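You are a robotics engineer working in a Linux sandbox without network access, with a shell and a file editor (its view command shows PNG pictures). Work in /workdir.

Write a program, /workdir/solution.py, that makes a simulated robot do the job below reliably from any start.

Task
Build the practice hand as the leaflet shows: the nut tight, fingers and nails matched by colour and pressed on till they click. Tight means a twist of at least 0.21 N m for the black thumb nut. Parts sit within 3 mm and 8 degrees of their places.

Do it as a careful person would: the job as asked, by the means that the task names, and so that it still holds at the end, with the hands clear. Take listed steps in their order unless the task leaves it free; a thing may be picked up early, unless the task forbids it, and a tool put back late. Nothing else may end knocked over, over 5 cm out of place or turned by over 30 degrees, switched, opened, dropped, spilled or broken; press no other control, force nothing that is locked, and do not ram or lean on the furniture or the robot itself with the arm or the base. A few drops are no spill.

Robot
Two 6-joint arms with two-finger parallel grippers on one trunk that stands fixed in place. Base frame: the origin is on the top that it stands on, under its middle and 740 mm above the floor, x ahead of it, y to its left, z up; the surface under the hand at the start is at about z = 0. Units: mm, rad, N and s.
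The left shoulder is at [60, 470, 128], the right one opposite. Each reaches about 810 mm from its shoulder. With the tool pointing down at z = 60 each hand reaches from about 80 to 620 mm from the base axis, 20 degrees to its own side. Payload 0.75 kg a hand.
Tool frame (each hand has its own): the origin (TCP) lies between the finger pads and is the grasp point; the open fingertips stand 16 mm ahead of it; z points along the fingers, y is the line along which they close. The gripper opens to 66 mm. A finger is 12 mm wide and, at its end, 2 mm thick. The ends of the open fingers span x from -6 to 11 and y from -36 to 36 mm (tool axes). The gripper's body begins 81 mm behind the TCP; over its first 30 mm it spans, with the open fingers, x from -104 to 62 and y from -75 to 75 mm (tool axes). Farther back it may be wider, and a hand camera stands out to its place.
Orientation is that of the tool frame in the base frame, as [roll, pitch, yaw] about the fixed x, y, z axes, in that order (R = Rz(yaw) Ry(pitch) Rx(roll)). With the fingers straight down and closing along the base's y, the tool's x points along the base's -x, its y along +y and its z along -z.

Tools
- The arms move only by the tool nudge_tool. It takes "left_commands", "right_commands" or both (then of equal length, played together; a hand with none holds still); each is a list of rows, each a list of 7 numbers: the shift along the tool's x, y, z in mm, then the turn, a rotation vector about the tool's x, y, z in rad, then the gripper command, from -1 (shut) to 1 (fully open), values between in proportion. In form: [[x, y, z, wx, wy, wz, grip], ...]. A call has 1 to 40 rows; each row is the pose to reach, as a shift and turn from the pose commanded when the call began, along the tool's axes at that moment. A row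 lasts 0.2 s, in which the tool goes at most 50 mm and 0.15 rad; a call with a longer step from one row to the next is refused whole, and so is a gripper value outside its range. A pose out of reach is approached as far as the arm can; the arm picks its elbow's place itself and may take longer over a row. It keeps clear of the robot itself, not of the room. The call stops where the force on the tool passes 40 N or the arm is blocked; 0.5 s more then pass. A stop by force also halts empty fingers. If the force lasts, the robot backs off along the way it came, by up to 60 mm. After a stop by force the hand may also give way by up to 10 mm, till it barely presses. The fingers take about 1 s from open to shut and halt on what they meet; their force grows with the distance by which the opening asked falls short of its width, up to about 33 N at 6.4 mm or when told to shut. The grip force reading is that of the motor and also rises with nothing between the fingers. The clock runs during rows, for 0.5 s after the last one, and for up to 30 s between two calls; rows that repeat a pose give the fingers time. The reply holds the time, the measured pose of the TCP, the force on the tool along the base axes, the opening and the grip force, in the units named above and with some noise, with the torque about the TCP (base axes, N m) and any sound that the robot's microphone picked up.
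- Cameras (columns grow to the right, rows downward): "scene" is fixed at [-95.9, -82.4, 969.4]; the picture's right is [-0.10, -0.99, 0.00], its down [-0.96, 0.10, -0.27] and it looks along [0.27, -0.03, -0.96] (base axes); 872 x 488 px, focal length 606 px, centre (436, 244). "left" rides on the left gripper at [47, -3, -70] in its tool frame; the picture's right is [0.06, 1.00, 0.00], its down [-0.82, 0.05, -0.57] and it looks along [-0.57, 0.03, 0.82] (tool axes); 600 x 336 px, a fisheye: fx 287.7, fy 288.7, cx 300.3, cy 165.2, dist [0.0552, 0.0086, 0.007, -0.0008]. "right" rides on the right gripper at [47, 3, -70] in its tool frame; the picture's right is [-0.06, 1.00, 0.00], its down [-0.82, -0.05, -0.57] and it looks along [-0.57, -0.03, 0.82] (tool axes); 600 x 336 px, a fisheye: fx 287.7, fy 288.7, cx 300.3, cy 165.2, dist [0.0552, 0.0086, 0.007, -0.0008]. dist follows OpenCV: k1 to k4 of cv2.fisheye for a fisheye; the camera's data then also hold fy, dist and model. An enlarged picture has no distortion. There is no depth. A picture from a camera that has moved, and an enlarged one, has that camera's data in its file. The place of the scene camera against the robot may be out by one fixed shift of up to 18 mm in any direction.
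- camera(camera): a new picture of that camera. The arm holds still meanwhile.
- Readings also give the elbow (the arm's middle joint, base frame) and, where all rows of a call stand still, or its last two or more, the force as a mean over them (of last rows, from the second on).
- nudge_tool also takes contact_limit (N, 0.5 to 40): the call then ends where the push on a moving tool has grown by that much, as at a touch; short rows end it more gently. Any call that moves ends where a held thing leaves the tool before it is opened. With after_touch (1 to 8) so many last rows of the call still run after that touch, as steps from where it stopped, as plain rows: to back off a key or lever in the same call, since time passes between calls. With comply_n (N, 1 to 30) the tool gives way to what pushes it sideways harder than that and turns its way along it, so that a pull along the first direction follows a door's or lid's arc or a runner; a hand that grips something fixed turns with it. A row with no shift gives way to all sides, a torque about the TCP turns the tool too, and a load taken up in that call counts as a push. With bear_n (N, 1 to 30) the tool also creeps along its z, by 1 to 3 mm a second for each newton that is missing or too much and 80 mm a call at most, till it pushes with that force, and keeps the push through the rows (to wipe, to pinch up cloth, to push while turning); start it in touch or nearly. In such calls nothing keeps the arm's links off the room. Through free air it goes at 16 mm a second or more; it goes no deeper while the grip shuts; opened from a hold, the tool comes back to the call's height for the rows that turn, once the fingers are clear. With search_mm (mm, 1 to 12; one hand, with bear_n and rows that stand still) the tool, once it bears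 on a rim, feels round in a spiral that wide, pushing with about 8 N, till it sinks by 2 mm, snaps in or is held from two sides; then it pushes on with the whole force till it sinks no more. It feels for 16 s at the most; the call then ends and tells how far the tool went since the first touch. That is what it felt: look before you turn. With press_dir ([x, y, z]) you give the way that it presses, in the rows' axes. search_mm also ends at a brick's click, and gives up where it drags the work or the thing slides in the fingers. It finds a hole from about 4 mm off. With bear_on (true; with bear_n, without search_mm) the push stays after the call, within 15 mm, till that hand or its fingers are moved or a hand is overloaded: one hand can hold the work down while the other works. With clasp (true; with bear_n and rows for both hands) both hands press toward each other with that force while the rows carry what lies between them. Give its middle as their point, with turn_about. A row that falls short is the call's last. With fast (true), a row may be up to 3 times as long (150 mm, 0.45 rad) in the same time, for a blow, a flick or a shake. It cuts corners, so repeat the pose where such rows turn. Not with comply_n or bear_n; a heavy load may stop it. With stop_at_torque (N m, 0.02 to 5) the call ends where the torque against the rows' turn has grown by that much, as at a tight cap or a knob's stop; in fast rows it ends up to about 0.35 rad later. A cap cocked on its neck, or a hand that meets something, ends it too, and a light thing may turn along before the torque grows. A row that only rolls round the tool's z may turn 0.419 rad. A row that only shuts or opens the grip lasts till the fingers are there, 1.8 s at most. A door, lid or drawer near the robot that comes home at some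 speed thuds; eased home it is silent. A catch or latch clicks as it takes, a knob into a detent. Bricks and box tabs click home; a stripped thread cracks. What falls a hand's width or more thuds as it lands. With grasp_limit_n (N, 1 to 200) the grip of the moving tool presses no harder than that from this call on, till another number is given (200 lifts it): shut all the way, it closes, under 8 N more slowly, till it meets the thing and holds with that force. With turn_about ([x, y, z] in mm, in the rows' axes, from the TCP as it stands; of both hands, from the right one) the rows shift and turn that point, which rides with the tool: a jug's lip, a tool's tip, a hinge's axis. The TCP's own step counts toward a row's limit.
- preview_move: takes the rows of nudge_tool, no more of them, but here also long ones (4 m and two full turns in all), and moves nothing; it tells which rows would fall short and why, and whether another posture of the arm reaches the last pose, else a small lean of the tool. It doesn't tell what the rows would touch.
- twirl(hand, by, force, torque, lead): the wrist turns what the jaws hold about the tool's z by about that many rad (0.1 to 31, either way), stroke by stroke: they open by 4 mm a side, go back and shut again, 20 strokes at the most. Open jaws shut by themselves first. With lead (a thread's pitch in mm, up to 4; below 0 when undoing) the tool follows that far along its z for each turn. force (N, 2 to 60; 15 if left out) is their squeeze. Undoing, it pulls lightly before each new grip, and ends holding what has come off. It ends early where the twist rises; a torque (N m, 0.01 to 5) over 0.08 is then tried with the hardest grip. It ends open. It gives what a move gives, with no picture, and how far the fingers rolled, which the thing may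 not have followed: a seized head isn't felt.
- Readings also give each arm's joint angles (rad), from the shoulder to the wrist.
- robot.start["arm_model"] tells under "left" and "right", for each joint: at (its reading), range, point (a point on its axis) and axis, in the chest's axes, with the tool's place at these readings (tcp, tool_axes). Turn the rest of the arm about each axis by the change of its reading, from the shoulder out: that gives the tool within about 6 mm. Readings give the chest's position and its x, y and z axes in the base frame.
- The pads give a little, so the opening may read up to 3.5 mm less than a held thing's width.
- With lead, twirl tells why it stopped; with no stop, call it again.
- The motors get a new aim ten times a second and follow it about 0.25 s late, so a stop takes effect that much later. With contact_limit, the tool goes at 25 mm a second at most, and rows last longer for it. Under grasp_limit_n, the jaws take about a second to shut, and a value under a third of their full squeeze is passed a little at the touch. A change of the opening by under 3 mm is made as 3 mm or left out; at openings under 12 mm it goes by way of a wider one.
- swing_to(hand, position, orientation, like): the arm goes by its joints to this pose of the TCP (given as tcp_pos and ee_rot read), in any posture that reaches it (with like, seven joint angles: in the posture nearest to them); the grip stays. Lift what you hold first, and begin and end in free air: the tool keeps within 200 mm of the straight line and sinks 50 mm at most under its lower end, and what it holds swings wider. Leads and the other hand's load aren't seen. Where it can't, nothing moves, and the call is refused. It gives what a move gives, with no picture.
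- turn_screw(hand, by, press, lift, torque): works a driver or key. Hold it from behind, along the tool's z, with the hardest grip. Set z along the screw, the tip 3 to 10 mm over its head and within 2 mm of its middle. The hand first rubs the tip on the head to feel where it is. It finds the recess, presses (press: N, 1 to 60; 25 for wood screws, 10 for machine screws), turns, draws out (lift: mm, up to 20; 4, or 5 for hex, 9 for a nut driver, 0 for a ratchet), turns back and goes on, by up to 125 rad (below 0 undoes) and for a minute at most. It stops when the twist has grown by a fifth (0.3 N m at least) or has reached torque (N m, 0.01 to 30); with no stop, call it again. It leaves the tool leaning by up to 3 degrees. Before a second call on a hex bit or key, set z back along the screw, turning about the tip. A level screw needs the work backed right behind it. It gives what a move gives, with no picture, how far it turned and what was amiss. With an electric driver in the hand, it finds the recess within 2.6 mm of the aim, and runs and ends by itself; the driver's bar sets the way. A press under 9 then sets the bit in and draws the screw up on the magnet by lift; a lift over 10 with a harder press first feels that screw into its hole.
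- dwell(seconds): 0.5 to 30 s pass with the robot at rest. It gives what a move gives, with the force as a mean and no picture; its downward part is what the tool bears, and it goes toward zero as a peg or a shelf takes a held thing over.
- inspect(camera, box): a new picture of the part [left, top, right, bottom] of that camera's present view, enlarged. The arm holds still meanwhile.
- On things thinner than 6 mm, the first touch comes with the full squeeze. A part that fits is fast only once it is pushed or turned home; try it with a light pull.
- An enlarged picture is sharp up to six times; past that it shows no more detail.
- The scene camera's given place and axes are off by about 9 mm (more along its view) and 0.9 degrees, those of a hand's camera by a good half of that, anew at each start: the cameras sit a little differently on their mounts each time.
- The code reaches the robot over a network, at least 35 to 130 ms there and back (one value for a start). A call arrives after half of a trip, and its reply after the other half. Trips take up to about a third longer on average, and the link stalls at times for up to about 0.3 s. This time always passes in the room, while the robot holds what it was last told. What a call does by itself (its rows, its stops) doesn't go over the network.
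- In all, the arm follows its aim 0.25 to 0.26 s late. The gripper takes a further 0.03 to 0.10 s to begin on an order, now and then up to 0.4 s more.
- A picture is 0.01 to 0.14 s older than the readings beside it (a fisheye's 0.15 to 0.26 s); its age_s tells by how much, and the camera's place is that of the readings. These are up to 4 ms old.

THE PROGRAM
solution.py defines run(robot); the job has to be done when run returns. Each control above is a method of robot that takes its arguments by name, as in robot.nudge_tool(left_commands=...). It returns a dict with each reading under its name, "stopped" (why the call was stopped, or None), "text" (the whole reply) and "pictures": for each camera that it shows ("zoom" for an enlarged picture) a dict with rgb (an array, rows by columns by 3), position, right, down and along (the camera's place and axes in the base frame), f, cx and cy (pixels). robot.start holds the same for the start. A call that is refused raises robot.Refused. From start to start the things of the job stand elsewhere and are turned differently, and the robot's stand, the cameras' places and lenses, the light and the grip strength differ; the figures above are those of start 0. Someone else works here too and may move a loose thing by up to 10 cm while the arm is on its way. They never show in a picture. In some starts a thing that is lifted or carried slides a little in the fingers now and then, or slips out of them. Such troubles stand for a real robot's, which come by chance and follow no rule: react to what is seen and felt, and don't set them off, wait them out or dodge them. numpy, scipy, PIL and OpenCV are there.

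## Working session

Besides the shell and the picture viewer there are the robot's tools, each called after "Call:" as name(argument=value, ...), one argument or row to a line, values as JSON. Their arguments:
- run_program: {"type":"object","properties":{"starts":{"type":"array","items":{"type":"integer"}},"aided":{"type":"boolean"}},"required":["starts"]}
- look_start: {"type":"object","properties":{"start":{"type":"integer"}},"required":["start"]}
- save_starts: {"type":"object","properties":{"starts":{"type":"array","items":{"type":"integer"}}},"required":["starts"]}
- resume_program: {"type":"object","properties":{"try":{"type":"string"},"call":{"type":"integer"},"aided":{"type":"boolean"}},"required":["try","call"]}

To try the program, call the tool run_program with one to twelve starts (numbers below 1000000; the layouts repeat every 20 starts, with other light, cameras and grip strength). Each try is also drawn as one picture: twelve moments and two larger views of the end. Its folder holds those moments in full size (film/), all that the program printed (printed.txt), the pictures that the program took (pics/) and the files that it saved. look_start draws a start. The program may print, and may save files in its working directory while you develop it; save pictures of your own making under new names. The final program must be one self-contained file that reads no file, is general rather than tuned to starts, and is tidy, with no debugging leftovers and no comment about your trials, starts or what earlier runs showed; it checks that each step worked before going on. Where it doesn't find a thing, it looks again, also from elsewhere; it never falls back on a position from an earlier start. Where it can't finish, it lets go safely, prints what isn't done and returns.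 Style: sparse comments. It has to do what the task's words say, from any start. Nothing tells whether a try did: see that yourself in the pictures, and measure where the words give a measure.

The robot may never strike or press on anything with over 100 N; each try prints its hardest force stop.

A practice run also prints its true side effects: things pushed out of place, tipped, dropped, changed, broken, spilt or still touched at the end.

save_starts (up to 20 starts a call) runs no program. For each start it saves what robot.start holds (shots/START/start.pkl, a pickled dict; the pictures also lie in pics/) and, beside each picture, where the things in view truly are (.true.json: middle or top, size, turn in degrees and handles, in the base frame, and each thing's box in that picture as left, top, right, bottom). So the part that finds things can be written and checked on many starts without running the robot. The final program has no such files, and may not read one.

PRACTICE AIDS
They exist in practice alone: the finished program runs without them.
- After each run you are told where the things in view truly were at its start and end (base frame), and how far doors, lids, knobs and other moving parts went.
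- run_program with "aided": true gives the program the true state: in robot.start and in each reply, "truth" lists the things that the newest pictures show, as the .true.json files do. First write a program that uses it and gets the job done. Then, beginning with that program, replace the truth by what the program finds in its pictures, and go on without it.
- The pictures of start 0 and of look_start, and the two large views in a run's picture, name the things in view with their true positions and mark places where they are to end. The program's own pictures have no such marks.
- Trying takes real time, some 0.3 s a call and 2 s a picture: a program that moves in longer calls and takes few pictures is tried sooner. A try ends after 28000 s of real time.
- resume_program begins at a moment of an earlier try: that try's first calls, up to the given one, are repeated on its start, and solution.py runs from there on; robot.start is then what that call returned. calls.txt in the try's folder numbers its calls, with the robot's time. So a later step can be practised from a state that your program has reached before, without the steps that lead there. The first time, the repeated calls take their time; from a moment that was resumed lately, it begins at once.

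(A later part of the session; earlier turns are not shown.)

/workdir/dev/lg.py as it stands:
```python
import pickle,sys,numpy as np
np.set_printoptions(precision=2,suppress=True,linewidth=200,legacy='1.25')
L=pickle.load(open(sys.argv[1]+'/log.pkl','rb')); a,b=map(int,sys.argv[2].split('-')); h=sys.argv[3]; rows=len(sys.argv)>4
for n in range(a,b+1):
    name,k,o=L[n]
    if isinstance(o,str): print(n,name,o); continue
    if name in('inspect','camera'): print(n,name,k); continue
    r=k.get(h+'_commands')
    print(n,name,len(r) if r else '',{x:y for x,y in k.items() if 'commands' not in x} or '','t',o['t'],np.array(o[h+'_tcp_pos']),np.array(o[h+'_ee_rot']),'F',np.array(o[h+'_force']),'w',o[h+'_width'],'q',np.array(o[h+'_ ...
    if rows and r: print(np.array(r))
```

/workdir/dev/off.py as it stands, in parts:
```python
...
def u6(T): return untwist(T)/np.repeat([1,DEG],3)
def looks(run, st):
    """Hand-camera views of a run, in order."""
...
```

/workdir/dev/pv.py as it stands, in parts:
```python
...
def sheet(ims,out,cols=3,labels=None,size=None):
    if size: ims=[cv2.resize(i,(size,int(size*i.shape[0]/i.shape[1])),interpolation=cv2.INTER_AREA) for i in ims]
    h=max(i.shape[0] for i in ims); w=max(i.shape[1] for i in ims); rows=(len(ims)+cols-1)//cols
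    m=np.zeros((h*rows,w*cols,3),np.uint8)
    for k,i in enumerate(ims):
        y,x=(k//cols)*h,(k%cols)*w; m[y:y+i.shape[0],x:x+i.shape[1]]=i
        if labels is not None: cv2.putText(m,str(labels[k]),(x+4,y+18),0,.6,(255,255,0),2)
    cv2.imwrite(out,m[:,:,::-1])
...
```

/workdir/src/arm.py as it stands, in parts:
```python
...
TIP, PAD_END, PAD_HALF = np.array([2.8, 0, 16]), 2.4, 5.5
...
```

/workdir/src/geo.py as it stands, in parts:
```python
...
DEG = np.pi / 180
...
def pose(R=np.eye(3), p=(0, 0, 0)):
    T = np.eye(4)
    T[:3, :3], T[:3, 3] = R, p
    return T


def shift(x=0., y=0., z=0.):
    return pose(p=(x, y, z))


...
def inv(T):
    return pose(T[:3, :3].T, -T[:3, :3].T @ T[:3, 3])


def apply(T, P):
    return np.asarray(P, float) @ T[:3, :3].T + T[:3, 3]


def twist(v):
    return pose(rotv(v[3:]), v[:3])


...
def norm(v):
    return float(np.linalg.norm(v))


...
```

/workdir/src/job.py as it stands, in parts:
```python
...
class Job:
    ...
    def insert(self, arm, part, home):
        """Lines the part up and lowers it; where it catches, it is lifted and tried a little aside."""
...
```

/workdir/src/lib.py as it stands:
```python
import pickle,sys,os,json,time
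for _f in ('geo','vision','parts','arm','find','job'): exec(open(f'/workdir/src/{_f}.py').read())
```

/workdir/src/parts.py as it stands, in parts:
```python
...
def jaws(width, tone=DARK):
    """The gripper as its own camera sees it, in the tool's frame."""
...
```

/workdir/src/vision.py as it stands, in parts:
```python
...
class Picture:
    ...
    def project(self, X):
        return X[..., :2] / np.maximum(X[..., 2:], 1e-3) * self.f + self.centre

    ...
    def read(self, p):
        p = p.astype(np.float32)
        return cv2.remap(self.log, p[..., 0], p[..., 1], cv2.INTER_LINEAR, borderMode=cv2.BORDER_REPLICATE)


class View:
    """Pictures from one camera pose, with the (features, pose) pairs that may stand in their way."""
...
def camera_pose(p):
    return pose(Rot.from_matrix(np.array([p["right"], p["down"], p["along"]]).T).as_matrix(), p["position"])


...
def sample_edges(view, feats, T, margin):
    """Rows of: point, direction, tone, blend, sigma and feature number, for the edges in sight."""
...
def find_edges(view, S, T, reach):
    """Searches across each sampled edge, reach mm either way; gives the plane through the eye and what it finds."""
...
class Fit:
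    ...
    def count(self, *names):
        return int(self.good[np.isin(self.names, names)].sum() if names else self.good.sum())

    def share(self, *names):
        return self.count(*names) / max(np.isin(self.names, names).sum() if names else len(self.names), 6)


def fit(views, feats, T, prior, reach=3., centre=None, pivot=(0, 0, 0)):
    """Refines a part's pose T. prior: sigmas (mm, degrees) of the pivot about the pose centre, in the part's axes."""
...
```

View /workdir/v/a.png

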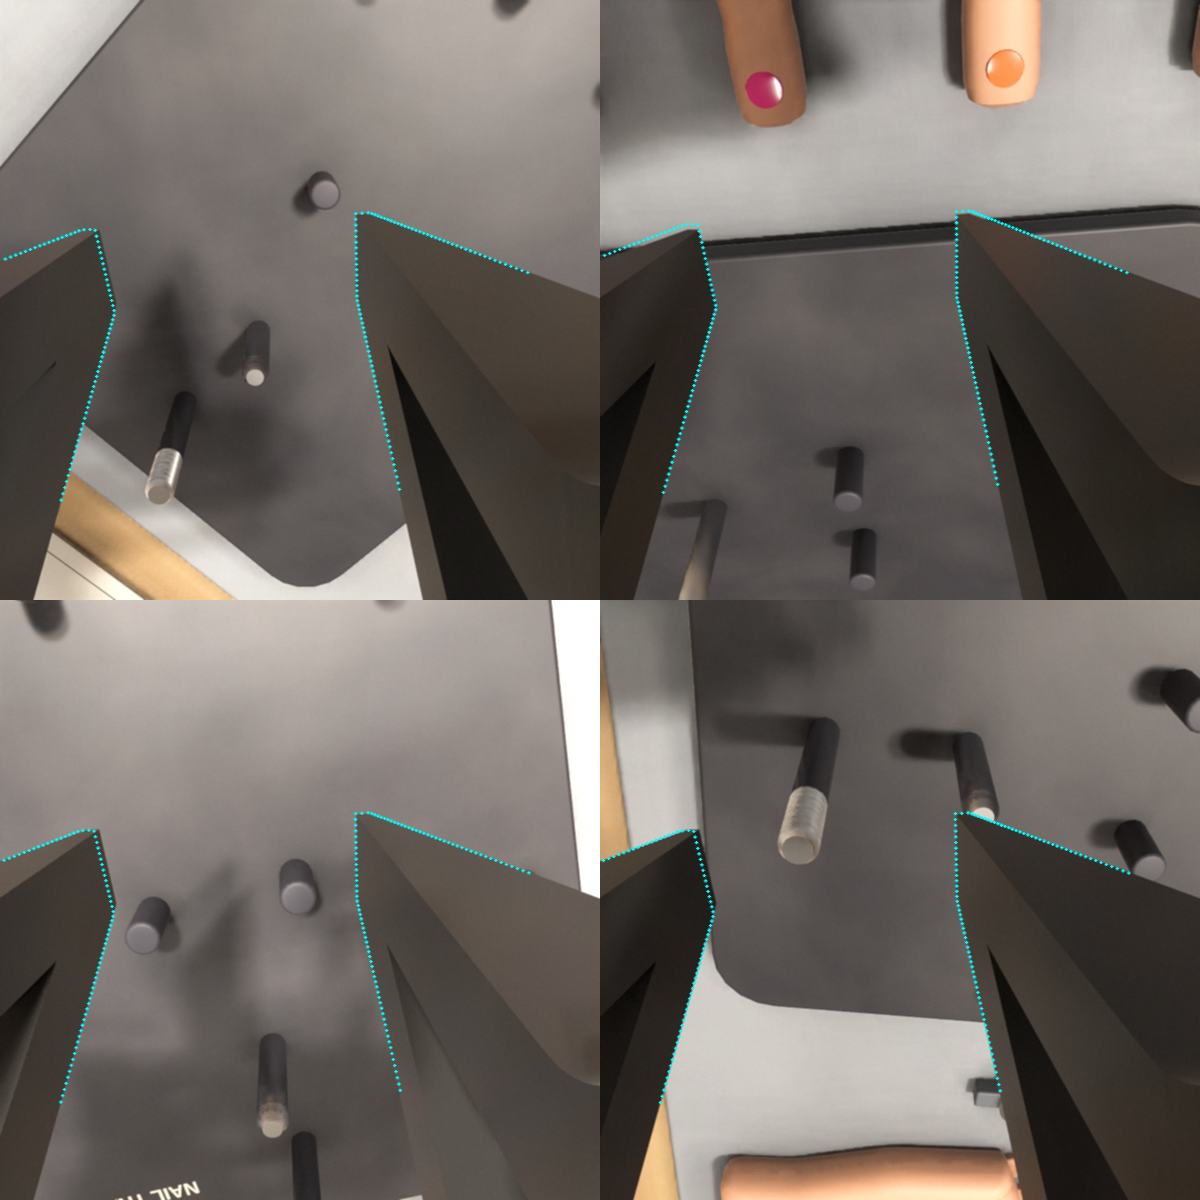

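```bash
cd /workdir/dev; cat > cal2.py <<'E'
exec(open('/workdir/dev/off.py').read())
for k in range(20):
    s=pickle.load(open(f'/workdir/shots/{k}/start.pkl','rb'))
    for side in ('left','right'):
        T=pose(Rot.from_euler('xyz',s[side+'_ee_rot']).as_matrix(),s[side+'_tcp_pos'])
        if k<4: print(k,side,u6(inv(T)@camera_pose(s['pictures'][side])),s['pictures'][side]['f'])
for run in ['050_start%d'%k for k in (1,0,2,3,4,5,6,7,8,10,16,18)]:
  st=sorted(glob.glob(f'/workdir/runs/{run}/st_*'))[0].split('runs/')[1]
  V,S=looks(run,st) if run.endswith('t1') else (None,pickle.load(open('/workdir/runs/'+st,'rb')))
  print(run,[u6(inv(A['given_mount'])@A['mount']) for A in S['arms'].values()])
V,S=looks('050_start1','050_start1/st_end.pkl')
for o in [o for o in V if abs(o['width']-30)<3 and o['side']=='right'][:6]:
    gm=S['arms'][o['side']]['given_mount']
    view,feats=View(o['view'].pictures,gm),jaws(o['width'])
    for pr in (.4,1,3):
        best=fit([view], feats, shift(6,-7.2,-9.7), (10, 10, 10, pr,pr,pr), 1.5, pivot=TIP)
        print(o['call'],pr,u6(best.T),round(best.share('jaw-1'),2),round(best.share('jaw1'),2),u6(inv(gm)@inv(best.T)@gm))
E
python3 cal2.py
```

```text
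0 left [ 47.59  -2.75 -70.42 -28.02 -26.53  83.6 ] 287.7
0 right [ 46.99   2.97 -69.48 -26.9  -28.54  90.21] 287.7
1 left [ 47.49  -2.25 -70.11 -28.05 -26.5   83.67] 287.7
1 right [ 46.93   2.69 -69.2  -26.95 -28.52  90.15] 287.7
2 left [ 46.93  -2.9  -70.18 -28.07 -26.49  83.56] 287.7
2 right [ 47.34   2.72 -69.66 -26.8  -28.56  90.16] 287.7
3 left [ 47.58  -3.01 -69.99 -28.11 -26.4   83.69] 287.7
3 right [ 47.45   3.07 -69.77 -26.94 -28.43  90.24] 287.7
050_start1 [array([ 1.93,  1.47,  3.72,  0.23, -0.06, -0.14]), array([0., 0., 0., 0., 0., 0.])]
050_start0 [array([ 3.55,  1.37,  9.47,  0.27,  0.21, -0.07]), array([ 3.25,  0.27, -7.69,  0.33, -0.35,  0.09])]
050_start2 [array([ 3.09,  1.62,  5.54, -0.37,  0.31, -0.48]), array([ 3.03, -4.52, -1.12,  0.33,  0.01,  0.2 ])]
050_start3 [array([ 2.93,  3.08,  0.16,  0.24,  0.14, -0.46]), array([ 2.34,  2.22,  9.76, -0.06,  0.13,  0.06])]
050_start4 [array([-2.58, -0.83,  1.64,  0.64,  0.38, -0.13]), array([ 1.46, -0.32,  6.28,  0.22,  0.11,  0.43])]
050_start5 [array([ 1.54, -0.63,  5.44,  0.26,  0.5 , -0.05]), array([ 0.84, -4.02, -0.45,  0.16, -0.17,  0.36])]
050_start6 [array([ 2.25,  0.09, -9.6 ,  0.11,  0.05, -0.28]), array([ 0.4 ,  6.28,  3.52, -0.67,  0.07, -0.19])]
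050_start7 [array([ 6.4 , -4.46, -9.42,  0.42, -0.01, -0.11]), array([-1.98,  2.59,  6.82,  0.66, -0.05, -0.24])]
050_start8 [array([ 2.22, -0.12,  2.4 ,  0.51, -0.18, -0.11]), array([ 4.09,  0.83,  4.32,  0.41, -0.13, -0.03])]
050_start10 [array([ 0.24, -0.27,  4.81,  0.17, -0.  , -0.53]), array([-1.56,  5.61, -2.13,  0.43, -0.04,  0.22])]
050_start16 [array([-3.95, -0.78,  6.31,  0.44,  0.3 , -0.07]), array([-1.59,  0.69,  6.19,  0.32, -0.47, -0.25])]
050_start18 [array([-2.5 , -3.69, -1.04,  0.37,  0.08, -0.29]), array([ 1.67, -2.53,  5.88,  0.42, -0.18,  0.08])]
21 0.4 [ 5.94 -7.22 -9.66  0.02 -0.77 -0.19] 0.77 1.0 [ 7.73 -0.06 11.1   0.77 -0.13  0.14]
21 1 [ 5.77 -7.23 -9.   -0.3  -1.36 -0.05] 0.85 1.0 [ 8.    0.9  10.52  1.34 -0.34 -0.18]
21 3 [ 5.77 -7.24 -8.99 -0.4  -1.48 -0.12] 0.8 1.0 [ 8.19  1.04 10.53  1.45 -0.47 -0.19]
23 0.4 [ 5.83 -7.14 -8.7   0.08 -0.31  0.47] 0.76 0.84 [ 7.07 -0.22 10.19  0.32  0.33 -0.35]
23 1 [ 5.8  -7.07 -8.75  0.32 -0.88  0.76] 0.75 0.85 [ 6.56  0.48 10.19  0.9   0.66 -0.47]
23 3 [ 5.8  -7.08 -8.8   0.26 -1.06  0.69] 0.76 0.84 [ 6.71  0.67 10.25  1.07  0.55 -0.45]
25 0.4 [ 6.01 -7.2  -9.98  0.18 -0.69 -0.28] 0.79 0.91 [ 7.61 -0.25 11.38  0.7  -0.05  0.31]
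25 1 [ 5.77 -7.27 -9.08 -0.44 -1.38 -0.27] 0.85 0.94 [ 8.36  0.87 10.61  1.35 -0.58 -0.07]
25 3 [ 5.75 -7.29 -8.99 -0.57 -1.5  -0.32] 0.82 0.94 [ 8.56  1.04 10.56  1.46 -0.72 -0.12]
27 0.4 [  6.04  -7.23 -10.08   0.1   -0.7   -0.35] 0.8 0.98 [ 7.77 -0.28 11.5   0.71 -0.15  0.33]
27 1 [ 5.92 -7.26 -9.6  -0.23 -1.17 -0.34] 0.73 0.98 [ 8.16  0.45 11.09  1.16 -0.44  0.1 ]
27 3 [ 5.8  -7.28 -9.16 -0.49 -1.47 -0.31] 0.79 0.98 [ 8.45  0.96 10.71  1.44 -0.65 -0.08]
29 0.4 [ 5.72 -7.14 -8.53  0.27 -0.72  0.67] 0.72 0.65 [ 6.74  0.31  9.97  0.73  0.57 -0.42]
29 1 [ 5.67 -7.03 -8.26  0.79 -1.    1.25] 0.72 0.65 [ 5.66  0.83  9.66  1.04  1.31 -0.61]
29 3 [ 5.64 -6.96 -8.09  1.07 -1.05  1.59] 0.72 0.65 [ 5.04  1.    9.47  1.12  1.74 -0.72]
31 0.4 [ 5.74 -7.19 -8.66  0.08 -0.72  0.52] 0.71 0.6 [ 7.11  0.25 10.11  0.72  0.33 -0.41]
31 1 [ 5.73 -7.27 -8.76 -0.27 -1.31  0.1 ] 0.82 0.59 [ 7.9   0.93 10.27  1.29 -0.23 -0.29]
31 3 [ 5.71 -7.38 -8.76 -0.69 -1.52 -0.27] 0.78 0.6 [ 8.75  1.14 10.35  1.47 -0.8  -0.23]
```

```bash
cd /workdir/dev; cat > cal3.py <<'E'
exec(open('/workdir/dev/off.py').read())
sys.path.insert(0,'/workdir/dev'); from pv import sheet
V,S=looks('050_start1','050_start1/st_end.pkl'); ims=[]
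for o in [o for o in V if abs(o['width']-30)<3 and o['side']=='right'][:3:2]:
    gm=S['arms'][o['side']]['given_mount']
    view,feats=View(o['view'].pictures,gm),jaws(o['width'])
    best=fit([view], feats, shift(6,-7.2,-9.7), (10, 10, 10, 1,1,1), 1.5, pivot=TIP)
    pic=view.pictures[0]; im=cv2.resize(np.ascontiguousarray(o['pics'][0]['rgb']),None,fx=4,fy=4,interpolation=cv2.INTER_CUBIC); im=np.clip(im.astype(float)*1.6,0,255).astype(np.uint8)
    Sm=sample_edges(view,feats,best.T,.4); p=pic.project(apply(inv(view.cam)@best.T,Sm[:,:3]))*4+1.5
    for q in p: cv2.circle(im,(int(q[0]*16),int(q[1]*16)),24,(0,255,255),-1,cv2.LINE_AA,4)
    ims+= [im[800:1400,0:600],im[760:1360,1300:1900]]
sheet(ims,'/workdir/v/a.png',4,None,380)
E
python3 cal3.py
```

```text
(no output)
```

View /workdir/v/a.png

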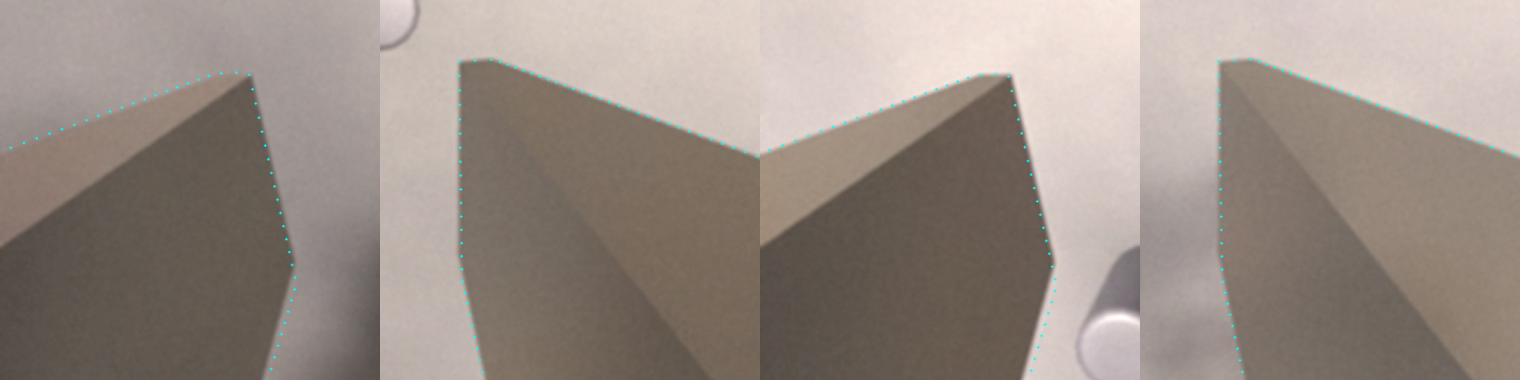

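```bash
cd /workdir/dev; cat > cal4.py <<'E'
exec(open('/workdir/dev/off.py').read())
V,S=looks('050_start1','050_start1/st_end.pkl'); ims=[]
for o in [o for o in V if abs(o['width']-30)<3 and o['side']=='right'][:4]:
    gm=S['arms'][o['side']]['given_mount']
    view=View(o['view'].pictures,gm)
    for w in (27,28,29,29.9,31,32):
      feats=jaws(w); out=[]
      for dz in (-8,-4,0,4,8):
        best=fit([view], feats, shift(6,-7.2,-9.7)@shift(*gm[:3,2]*dz), (10, 10, 10, 1,1,1), 2.5, pivot=TIP); out.append(best)
      best=max(out,key=Fit.count)
      print(o['call'],w,u6(best.T),round(best.share('jaw-1'),2),round(best.share('jaw1'),2),u6(inv(gm)@inv(best.T)@gm))
E
python3 cal4.py; python3 /workdir/dev/lg.py /workdir/runs/050_start1 18-24 right 2>&1 | tail -8;  cd /workdir/runs;  python3 /workdir/dev/lg.py 050_start1 18-24 right
```

```text
21 27 [ 10.16  -6.3  -20.21  -0.1   -0.67  -0.94] 0.73 0.97 [ 7.63 -2.82 22.21  0.66 -0.66  0.69]
21 28 [  8.72  -6.63 -16.65  -0.04  -0.73  -0.74] 0.74 1.0 [ 7.72 -1.86 18.46  0.73 -0.5   0.56]
21 29 [  7.29  -6.96 -13.12  -0.01  -0.81  -0.55] 0.75 1.0 [ 7.82 -0.88 14.73  0.81 -0.36  0.41]
21 29.9 [ 5.78 -7.23 -9.01 -0.3  -1.36 -0.05] 0.85 1.0 [ 8.    0.89 10.53  1.34 -0.34 -0.18]
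21 31 [ 4.35 -7.61 -5.67 -0.18 -1.23 -0.07] 0.93 1.0 [ 8.19  1.56  6.96  1.22 -0.24 -0.08]
21 32 [ 3.07 -7.97 -2.7  -0.1  -1.09 -0.17] 0.93 1.0 [ 8.46  2.1   3.78  1.09 -0.23  0.04]
23 27 [ 10.19  -6.31 -20.28  -0.23  -0.56  -1.05] 0.7 0.84 [ 7.82 -2.95 22.32  0.55 -0.82  0.71]
23 28 [  8.74  -6.65 -16.72  -0.12  -0.66  -0.84] 0.69 0.86 [ 7.87 -1.97 18.54  0.65 -0.62  0.6 ]
23 29 [  7.06  -6.63 -11.36   0.54  -0.4    1.39] 0.77 0.82 [ 5.54 -0.64 12.99  0.43  1.21 -0.84]
23 29.9 [ 5.8  -7.07 -8.75  0.32 -0.88  0.77] 0.74 0.85 [ 6.56  0.47 10.19  0.9   0.66 -0.47]
23 31 [ 4.35 -7.61 -5.7  -0.16 -1.23 -0.09] 0.92 0.84 [ 8.19  1.54  6.98  1.22 -0.24 -0.06]
23 32 [ 3.05 -7.98 -2.7  -0.11 -1.09 -0.23] 0.9 0.83 [ 8.54  2.08  3.79  1.08 -0.28  0.09]
25 27 [ 10.17  -6.24 -20.25   0.12  -0.67  -0.81] 0.77 0.83 [ 7.29 -2.81 22.22  0.68 -0.4   0.71]
25 28 [  8.73  -6.57 -16.68   0.19  -0.75  -0.6 ] 0.78 0.88 [ 7.35 -1.83 18.45  0.76 -0.23  0.57]
25 29 [  7.3   -6.9  -13.15   0.21  -0.83  -0.43] 0.78 0.9 [ 7.47 -0.85 14.73  0.84 -0.12  0.44]
25 29.9 [ 5.77 -7.27 -9.08 -0.44 -1.38 -0.28] 0.85 0.94 [ 8.36  0.87 10.62  1.35 -0.58 -0.07]
25 31 [ 4.35 -7.61 -5.71 -0.16 -1.24 -0.12] 1.0 0.96 [ 8.21  1.55  6.99  1.23 -0.26 -0.03]
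25 32 [ 3.07 -7.95 -2.72 -0.04 -1.09 -0.15] 1.0 0.97 [ 8.36  2.1   3.79  1.09 -0.17  0.07]
27 27 [ 10.17  -6.3  -20.27  -0.03  -0.68  -0.91] 0.77 0.96 [ 7.54 -2.82 22.26  0.68 -0.58  0.7 ]
27 28 [  8.74  -6.62 -16.73   0.05  -0.75  -0.7 ] 0.78 0.97 [ 7.6  -1.87 18.52  0.75 -0.4   0.57]
27 29 [  7.32  -6.95 -13.23   0.06  -0.82  -0.53] 0.78 0.98 [ 7.73 -0.9  14.83  0.82 -0.29  0.44]
27 29.9 [ 5.92 -7.26 -9.61 -0.22 -1.16 -0.33] 0.75 0.98 [ 8.15  0.44 11.1   1.15 -0.43  0.11]
27 31 [ 4.37 -7.63 -5.77 -0.26 -1.29 -0.18] 1.0 1.0 [ 8.39  1.6   7.07  1.28 -0.38 -0.04]
27 32 [ 3.09 -7.98 -2.78 -0.16 -1.16 -0.22] 1.0 1.0 [ 8.6   2.15  3.88  1.14 -0.32  0.05]
18 nudge_tool   t 41.0 [ 310.3 -420.8  249.9] [ 3.14  0.01 -3.14] F [ 3.1  0.1 -0.2] w 66.1 q [ 0.19 -0.35  0.    1.86  0.    1.62  0.19] 
19 nudge_tool 3  t 42.6 [ 310.6 -420.8  249.8] [ 3.14  0.02 -3.14] F [4.9 1.8 4.4] w 29.9 q [ 0.19 -0.35  0.    1.86  0.    1.62  0.19] 
20 nudge_tool 16  t 46.4 [258.8 -88.4 182.6] [-3.14 -0.26 -2.31] F [ -7.7 -16.2  -6.4] w 29.9 q [1.06 0.44 0.   1.13 0.06 1.83 0.24] 
21 inspect {'camera': 'right', 'box': [188, 134, 416, 144]}
22 nudge_tool 15  t 50.4 [ 229.6 -190.3  125.1] [-3.14 -0.   -1.61] F [ 7.3 10.4  1.4] w 29.9 q [ 1.03 -0.04  0.    1.97 -0.    1.22 -0.5 ] 
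23 inspect {'camera': 'right', 'box': [188, 134, 416, 144]}
24 nudge_tool 32  t 57.8 [219.9 -35.1 135. ] [-3.14 -0.18  2.93] F [ -6.3 -14.7  -4.3] w 29.9 q [1.15 0.41 0.   1.32 0.17 1.46 1.33] 
18 nudge_tool   t 41.0 [ 310.3 -420.8  249.9] [ 3.14  0.01 -3.14] F [ 3.1  0.1 -0.2] w 66.1 q [ 0.19 -0.35  0.    1.86  0.    1.62  0.19] 
19 nudge_tool 3  t 42.6 [ 310.6 -420.8  249.8] [ 3.14  0.02 -3.14] F [4.9 1.8 4.4] w 29.9 q [ 0.19 -0.35  0.    1.86  0.    1.62  0.19] 
20 nudge_tool 16  t 46.4 [258.8 -88.4 182.6] [-3.14 -0.26 -2.31] F [ -7.7 -16.2  -6.4] w 29.9 q [1.06 0.44 0.   1.13 0.06 1.83 0.24] 
21 inspect {'camera': 'right', 'box': [188, 134, 416, 144]}
22 nudge_tool 15  t 50.4 [ 229.6 -190.3  125.1] [-3.14 -0.   -1.61] F [ 7.3 10.4  1.4] w 29.9 q [ 1.03 -0.04  0.    1.97 -0.    1.22 -0.5 ] 
23 inspect {'camera': 'right', 'box': [188, 134, 416, 144]}
24 nudge_tool 32  t 57.8 [219.9 -35.1 135. ] [-3.14 -0.18  2.93] F [ -6.3 -14.7  -4.3] w 29.9 q [1.15 0.41 0.   1.32 0.17 1.46 1.33] 
```

```bash
cd /workdir/dev; cat > cal5.py <<'E'
exec(open('/workdir/dev/off.py').read())
for run in sys.argv[1:]:
  V,S=looks(run,run+'/st_end.pkl' if os.path.exists(f'/workdir/runs/{run}/st_end.pkl') else run+'/st_washer.pkl')
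  for side in ('left','right'):
    A=S['arms'][side]; gm=A['given_mount']; T0=gm@inv(A['mount'])
    if run.endswith('t1') and side=='right': T0=twist(np.r_[4.35,-7.61,-5.71,np.array([-.16,-1.24,-.12])*DEG])
    obs=[]; seenw={}
    for o in V:
        if o['side']!=side: continue
        w=o['width']; key=round(w/3)
        if seenw.get(key,0)>=3: continue
        view=View(o['view'].pictures,gm); feats=jaws(w)
        r=fit([view],feats,T0,(2,2,2,.3,.3,.3),1,pivot=TIP)
        if min(r.share('jaw-1'),r.share('jaw1'))<.75 or r.count()<70: continue
        seenw[key]=seenw.get(key,0)+1
        Sm=sample_edges(view,feats,r.T,.4); m,st,gr,seen=find_edges(view,Sm,r.T,.6); ok=seen&(st>.08)
        obs.append((w,Sm[ok,:3],m[ok],o['call']))
    def res(x):
        T=T0@twist(x[:6]*[1,1,1,DEG,DEG,DEG]); out=[]
        for k,(w,P,m,c) in enumerate(obs):
            P=P+np.outer(np.sign(P[:,1])*x[6+k]/2,[0,1,0]); out.append(((apply(T,P)-gm[:3,3])*m).sum(1)/.08)
        return np.concatenate(out+[np.diff(x[6:])*[3 if abs(a[0]-b[0])<3 else 0 for a,b in zip(obs,obs[1:])],x[:6]/[10,10,10,1,1,1]])
    obs.sort(key=lambda o:o[0])
    if not obs: continue
    r=least_squares(res,np.zeros(6+len(obs)),loss='soft_l1')
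    T=T0@twist(r.x[:6]*[1,1,1,DEG,DEG,DEG])
    print(run,side,'used',u6(inv(gm)@A['mount']),'new',u6(inv(gm)@inv(T)@gm),'rms',round(np.median(np.abs(r.fun))*.08,3))
    print('    ',' '.join(f'{o[0]:.1f}:{d:+.2f}' for o,d in zip(obs,r.x[6:])))
E
time python3 cal5.py 050_start1 050_start0 050_start3 050_start5 050_start6
```

```text
050_start1 left used [ 1.93  1.47  3.72  0.23 -0.06 -0.14] new [ 1.15  4.75 -1.24  1.62  0.48  0.08] rms 0.024
     29.9:+1.47 29.9:+1.44 29.9:+1.43
050_start1 right used [0. 0. 0. 0. 0. 0.] new [ 8.32  1.93  5.18  1.19 -0.22  0.01] rms 0.033
     29.9:+1.66 29.9:+1.66 29.9:+1.67
050_start0 left used [ 3.55  1.37  9.47  0.27  0.21 -0.07] new [3.51 4.13 4.8  1.4  0.36 0.08] rms 0.048
     21.2:+0.99 21.2:+1.01 29.9:+1.36 29.9:+1.33 29.9:+1.34 34.3:+1.37 34.3:+1.37 34.3:+1.36 60.0:+2.54 63.9:+2.84 63.9:+2.84
050_start0 right used [ 3.25  0.27 -7.69  0.33 -0.35  0.09] new [  3.72   3.66 -13.56   1.63  -0.52   0.1 ] rms 0.041
     16.1:+0.62 16.1:+0.64 16.3:+0.83 18.2:+0.78 18.2:+0.79 18.2:+0.81 20.7:+0.97 20.9:+0.97 23.0:+1.02 23.2:+1.03 23.2:+1.07 29.9:+1.45 29.9:+1.42 29.9:+1.45 32.0:+1.47 43.0:+1.94
050_start3 left used [ 2.93  3.08  0.16  0.24  0.14 -0.46] new [ 3.23  6.19 -4.26  1.56  0.06 -0.28] rms 0.04
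     30.1:+1.32 30.1:+1.34 30.1:+1.36 64.0:+3.13 64.0:+3.14
050_start3 right used [ 2.34  2.22  9.76 -0.06  0.13  0.06] new [ 2.5   5.3   5.22  1.3   0.08 -0.18] rms 0.035
     30.1:+1.35 30.1:+1.38 30.1:+1.37 43.0:+2.14
050_start5 left used [ 1.54 -0.63  5.44  0.26  0.5  -0.05] new [1.   2.33 0.   1.49 0.87 0.05] rms 0.054
     29.9:+1.58 29.9:+1.55 29.9:+1.54 60.0:+3.03 60.0:+2.99 61.0:+3.07
050_start5 right used [ 0.84 -4.02 -0.45  0.16 -0.17  0.36] new [ 1.37 -1.06 -6.2   1.45 -0.47  0.28] rms 0.039
     29.9:+1.55 29.9:+1.53 29.9:+1.58
050_start6 left used [ 2.25  0.09 -9.6   0.11  0.05 -0.28] new [  2.45   3.34 -15.09   1.38   0.03  -0.06] rms 0.043
     19.6:+1.13 19.6:+1.06 30.0:+1.38 30.0:+1.38 30.0:+1.38 33.9:+1.43 36.7:+1.77 36.7:+1.77 36.7:+1.78 58.0:+2.73 59.9:+2.92 59.9:+2.90 61.6:+2.93 64.1:+2.94 64.1:+2.96
050_start6 right used [ 0.4   6.28  3.52 -0.67  0.07 -0.19] new [ 0.72 10.02 -1.47  0.87 -0.11 -0.37] rms 0.032
     30.0:+1.45 30.0:+1.45 30.0:+1.43 36.1:+1.65 36.1:+1.65 36.1:+1.65
real	0m16.518s
user	0m13.523s
sys	0m2.161s
```

```bash
cd /workdir/dev; cat > cal6.py <<'E'
exec(open('/workdir/dev/off.py').read())
import itertools
def shape(p):
    a0,a1,b0,b1,c0,c1,d0,d1=p
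    return np.array([[x,y,16] for x in (a0,a1) for y in (b0,b1)]+[[x,y,-14] for x in (c0,c1) for y in (d0,d1)],float)
P0=np.array([-2.7,8.35,0,1.56,-13.5,13.32,3.06,15.13]); V0=shape(P0)
pairs=list(itertools.combinations(range(8),2))
def bary(P):
    W=np.zeros((len(P),8))
    for n,p in enumerate(P):
        best=(9,)
        for i,j in pairs:
            d=V0[j]-V0[i]; t=np.clip((p-V0[i])@d/(d@d),0,1); e=norm(V0[i]+t*d-p)
            if e<best[0]: best=(e,i,j,t)
        W[n,best[1]]=1-best[3]; W[n,best[2]]=best[3]
    return W
cams=[]
for run in ['050_start%d'%k for k in (1,0,2,3,4,5,6,7,8,10,16,18)]:
  V,S=looks(run,run+'/st_end.pkl' if os.path.exists(f'/workdir/runs/{run}/st_end.pkl') else run+'/st_washer.pkl')
  for side in ('left','right'):
    A=S['arms'][side]; gm=A['given_mount']; T0=gm@inv(A['mount'])
    if run.endswith('t1') and side=='right': T0=twist(np.r_[5.77,-7.27,-9.08,np.array([-.3,-1.3,-.12])*DEG])
    obs=[]; seenw={}
    for o in V:
        if o['side']!=side: continue
        w=o['width']; key=round(w/8)
        if seenw.get(key,0)>=2: continue
        view=View(o['view'].pictures,gm); feats=jaws(w)
        r=fit([view],feats,T0,(2,2,2,.3,.3,.3),1,pivot=TIP)
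        if min(r.share('jaw-1'),r.share('jaw1'))<.7 or r.count()<70: continue
        seenw[key]=seenw.get(key,0)+1
        Sm=sample_edges(view,feats,r.T,.4); m,st,gr,seen=find_edges(view,Sm,r.T,.8); ok=seen&(st>.08)
        P=Sm[ok,:3]; s=np.sign(P[:,1]); L=np.c_[P[:,0],np.abs(P[:,1])-w/2+.1,P[:,2]]
        obs.append((w,bary(L),s,m[ok]))
    if obs: cams.append((run,side,gm,A['mount'],inv(T0)@gm,obs))
  del V
pickle.dump(cams,open('cams.pkl','wb'))
E
time python3 cal6.py; cat > cal7.py <<'E'
exec(open('/workdir/dev/cal6.py').read().split('cams=[]')[0])
from scipy.sparse import lil_matrix
cams=pickle.load(open('cams.pkl','rb'))
def mount(c,x): return c[2]@twist(x*[1,1,1,DEG,DEG,DEG])
def res(x):
    Vv=shape(x[:8]); out=[]
    for k,c in enumerate(cams):
        xk=x[8+6*k:14+6*k]; M=mount(c,xk); e=[]
        for w,W,s,m in c[5]:
            P=W@Vv; P[:,1]=(P[:,1]+w/2-.1)*s
            e.append((apply(inv(M),P)*(m@c[2][:3,:3])).sum(1)/.08)
        e=np.concatenate(e); e=np.sign(e)*np.sqrt(2*(np.sqrt(1+e*e)-1))/3
        out+=[e,xk/[4,4,6,.5,.5,.5]]
    return np.concatenate(out+[[(x[0]+x[1]-5.65)*FIX]])
for FIX in (0,100):
    x0=np.r_[P0,np.concatenate([u6(inv(c[2])@c[4]) for c in cams])]
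    r=least_squares(res,x0); print('shape',r.x[:8].round(3).tolist(),'cost',r.cost, (res(x0)**2).sum()/2)
    X=r.x[8:].reshape(-1,6); print('mean',X.mean(0),'sd',X.std(0))
    for c,x in zip(cams,X):
        if FIX: print(c[0],c[1],x,'tip moves in cam',apply(inv(mount(c,x)),[(r.x[0]+r.x[1])/2,0,16])-apply(inv(c[3]),[2.825,0,16]),u6(inv(c[3])@mount(c,x))[3:])
E
python3 cal7.py
```

```text
shape [-1.633, 8.536, 0.022, 1.658, -11.967, 14.412, 2.897, 15.135] cost 928.6089697159769 2689.1788801396165
mean [ 1.5  -0.36  1.11  0.03 -0.   -0.05] sd [2.73 2.81 5.42 0.24 0.29 0.2 ]
shape [-2.26, 7.91, 0.022, 1.658, -12.585, 13.792, 2.897, 15.136] cost 928.8409287088077 2689.1788801396165
mean [ 1.5   0.14  1.46  0.02 -0.   -0.05] sd [2.73 2.81 5.42 0.24 0.29 0.2 ]
050_start1 left [1.61 1.59 2.78 0.08 0.17 0.01] tip moves in cam [-0.08 -0.35  0.9 ] [-0.14  0.23  0.15]
050_start1 right [ 7.48 -0.85  9.59 -0.21  0.04 -0.03] tip moves in cam [-7.53  0.54 -9.64] [-0.21  0.04 -0.03]
050_start0 left [ 3.44  1.24  8.2  -0.13  0.31  0.02] tip moves in cam [-0.08 -0.46  1.17] [-0.4   0.11  0.09]
050_start0 right [ 3.23  0.31 -9.15  0.13 -0.34  0.11] tip moves in cam [ 0.01 -0.41  1.41] [-0.2   0.01  0.03]
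050_start2 left [ 3.03  1.97  4.01 -0.48  0.39 -0.42] tip moves in cam [-0.1  -0.52  1.5 ] [-0.1   0.09  0.06]
050_start2 right [ 2.89 -4.72 -1.8   0.09  0.08  0.12] tip moves in cam [ 0.04 -0.21  0.64] [-0.24  0.06 -0.09]
050_start3 left [ 3.01  2.9  -0.13  0.03  0.08 -0.33] tip moves in cam [-0.01 -0.17  0.23] [-0.21 -0.06  0.13]
050_start3 right [ 2.26  2.37  8.88 -0.19  0.15 -0.13] tip moves in cam [ 0.1  -0.35  0.84] [-0.13  0.02 -0.2 ]
050_start4 left [-2.59 -0.77  0.53  0.45  0.39 -0.17] tip moves in cam [ 0.   -0.37  1.07] [-0.2   0.   -0.04]
050_start4 right [ 1.34 -0.18  5.35  0.11  0.15  0.28] tip moves in cam [ 0.1  -0.32  0.9 ] [-0.11  0.03 -0.16]
050_start5 left [ 1.28 -0.56  4.24  0.05  0.68 -0.02] tip moves in cam [-0.05 -0.4   1.15] [-0.21  0.18  0.02]
050_start5 right [ 0.86 -4.07 -1.45 -0.04 -0.2   0.3 ] tip moves in cam [ 0.05 -0.29  0.96] [-0.2  -0.03 -0.06]
050_start6 left [  2.48   0.01 -10.48  -0.09  -0.05  -0.11] tip moves in cam [-0.09 -0.3   0.84] [-0.21 -0.09  0.17]
050_start6 right [ 0.45  6.72  2.26 -0.64  0.03 -0.3 ] tip moves in cam [ 0.07 -0.39  1.27] [ 0.04 -0.04 -0.11]
050_start7 left [  6.96  -4.62 -10.14   0.17  -0.26   0.27] tip moves in cam [-0.16 -0.26  0.71] [-0.25 -0.24  0.38]
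050_start7 right [-1.84  2.45  5.76  0.32 -0.18 -0.31] tip moves in cam [ 0.07 -0.37  0.96] [-0.33 -0.12 -0.07]
050_start8 left [ 2.6   0.1   0.98  0.34 -0.35  0.12] tip moves in cam [-0.14 -0.47  1.4 ] [-0.16 -0.17  0.23]
050_start8 right [ 4.12  0.98  2.73  0.19 -0.16 -0.21] tip moves in cam [ 0.08 -0.52  1.54] [-0.22 -0.03 -0.19]
050_start10 left [ 0.32 -0.41  3.55 -0.17 -0.02 -0.33] tip moves in cam [-0.1  -0.41  1.19] [-0.34 -0.02  0.2 ]
050_start10 right [-1.23  5.45 -3.25  0.09 -0.26  0.12] tip moves in cam [ 0.08 -0.41  1.01] [-0.34 -0.22 -0.11]
050_start16 left [-3.87 -0.63  4.58  0.18  0.26  0.11] tip moves in cam [-0.07 -0.57  1.67] [-0.26 -0.04  0.18]
050_start16 right [-1.35  0.64  5.13  0.05 -0.65 -0.24] tip moves in cam [ 0.06 -0.37  0.99] [-0.27 -0.19  0.02]
050_start18 left [-2.39 -4.06 -2.08 -0.04  0.04 -0.09] tip moves in cam [-0.08 -0.34  0.97] [-0.41 -0.04  0.21]
050_start18 right [ 1.82 -2.62  5.01  0.13 -0.32 -0.01] tip moves in cam [ 0.08 -0.35  0.83] [-0.28 -0.14 -0.08]
real	0m50.128s
user	0m43.514s
sys	0m3.713s
```

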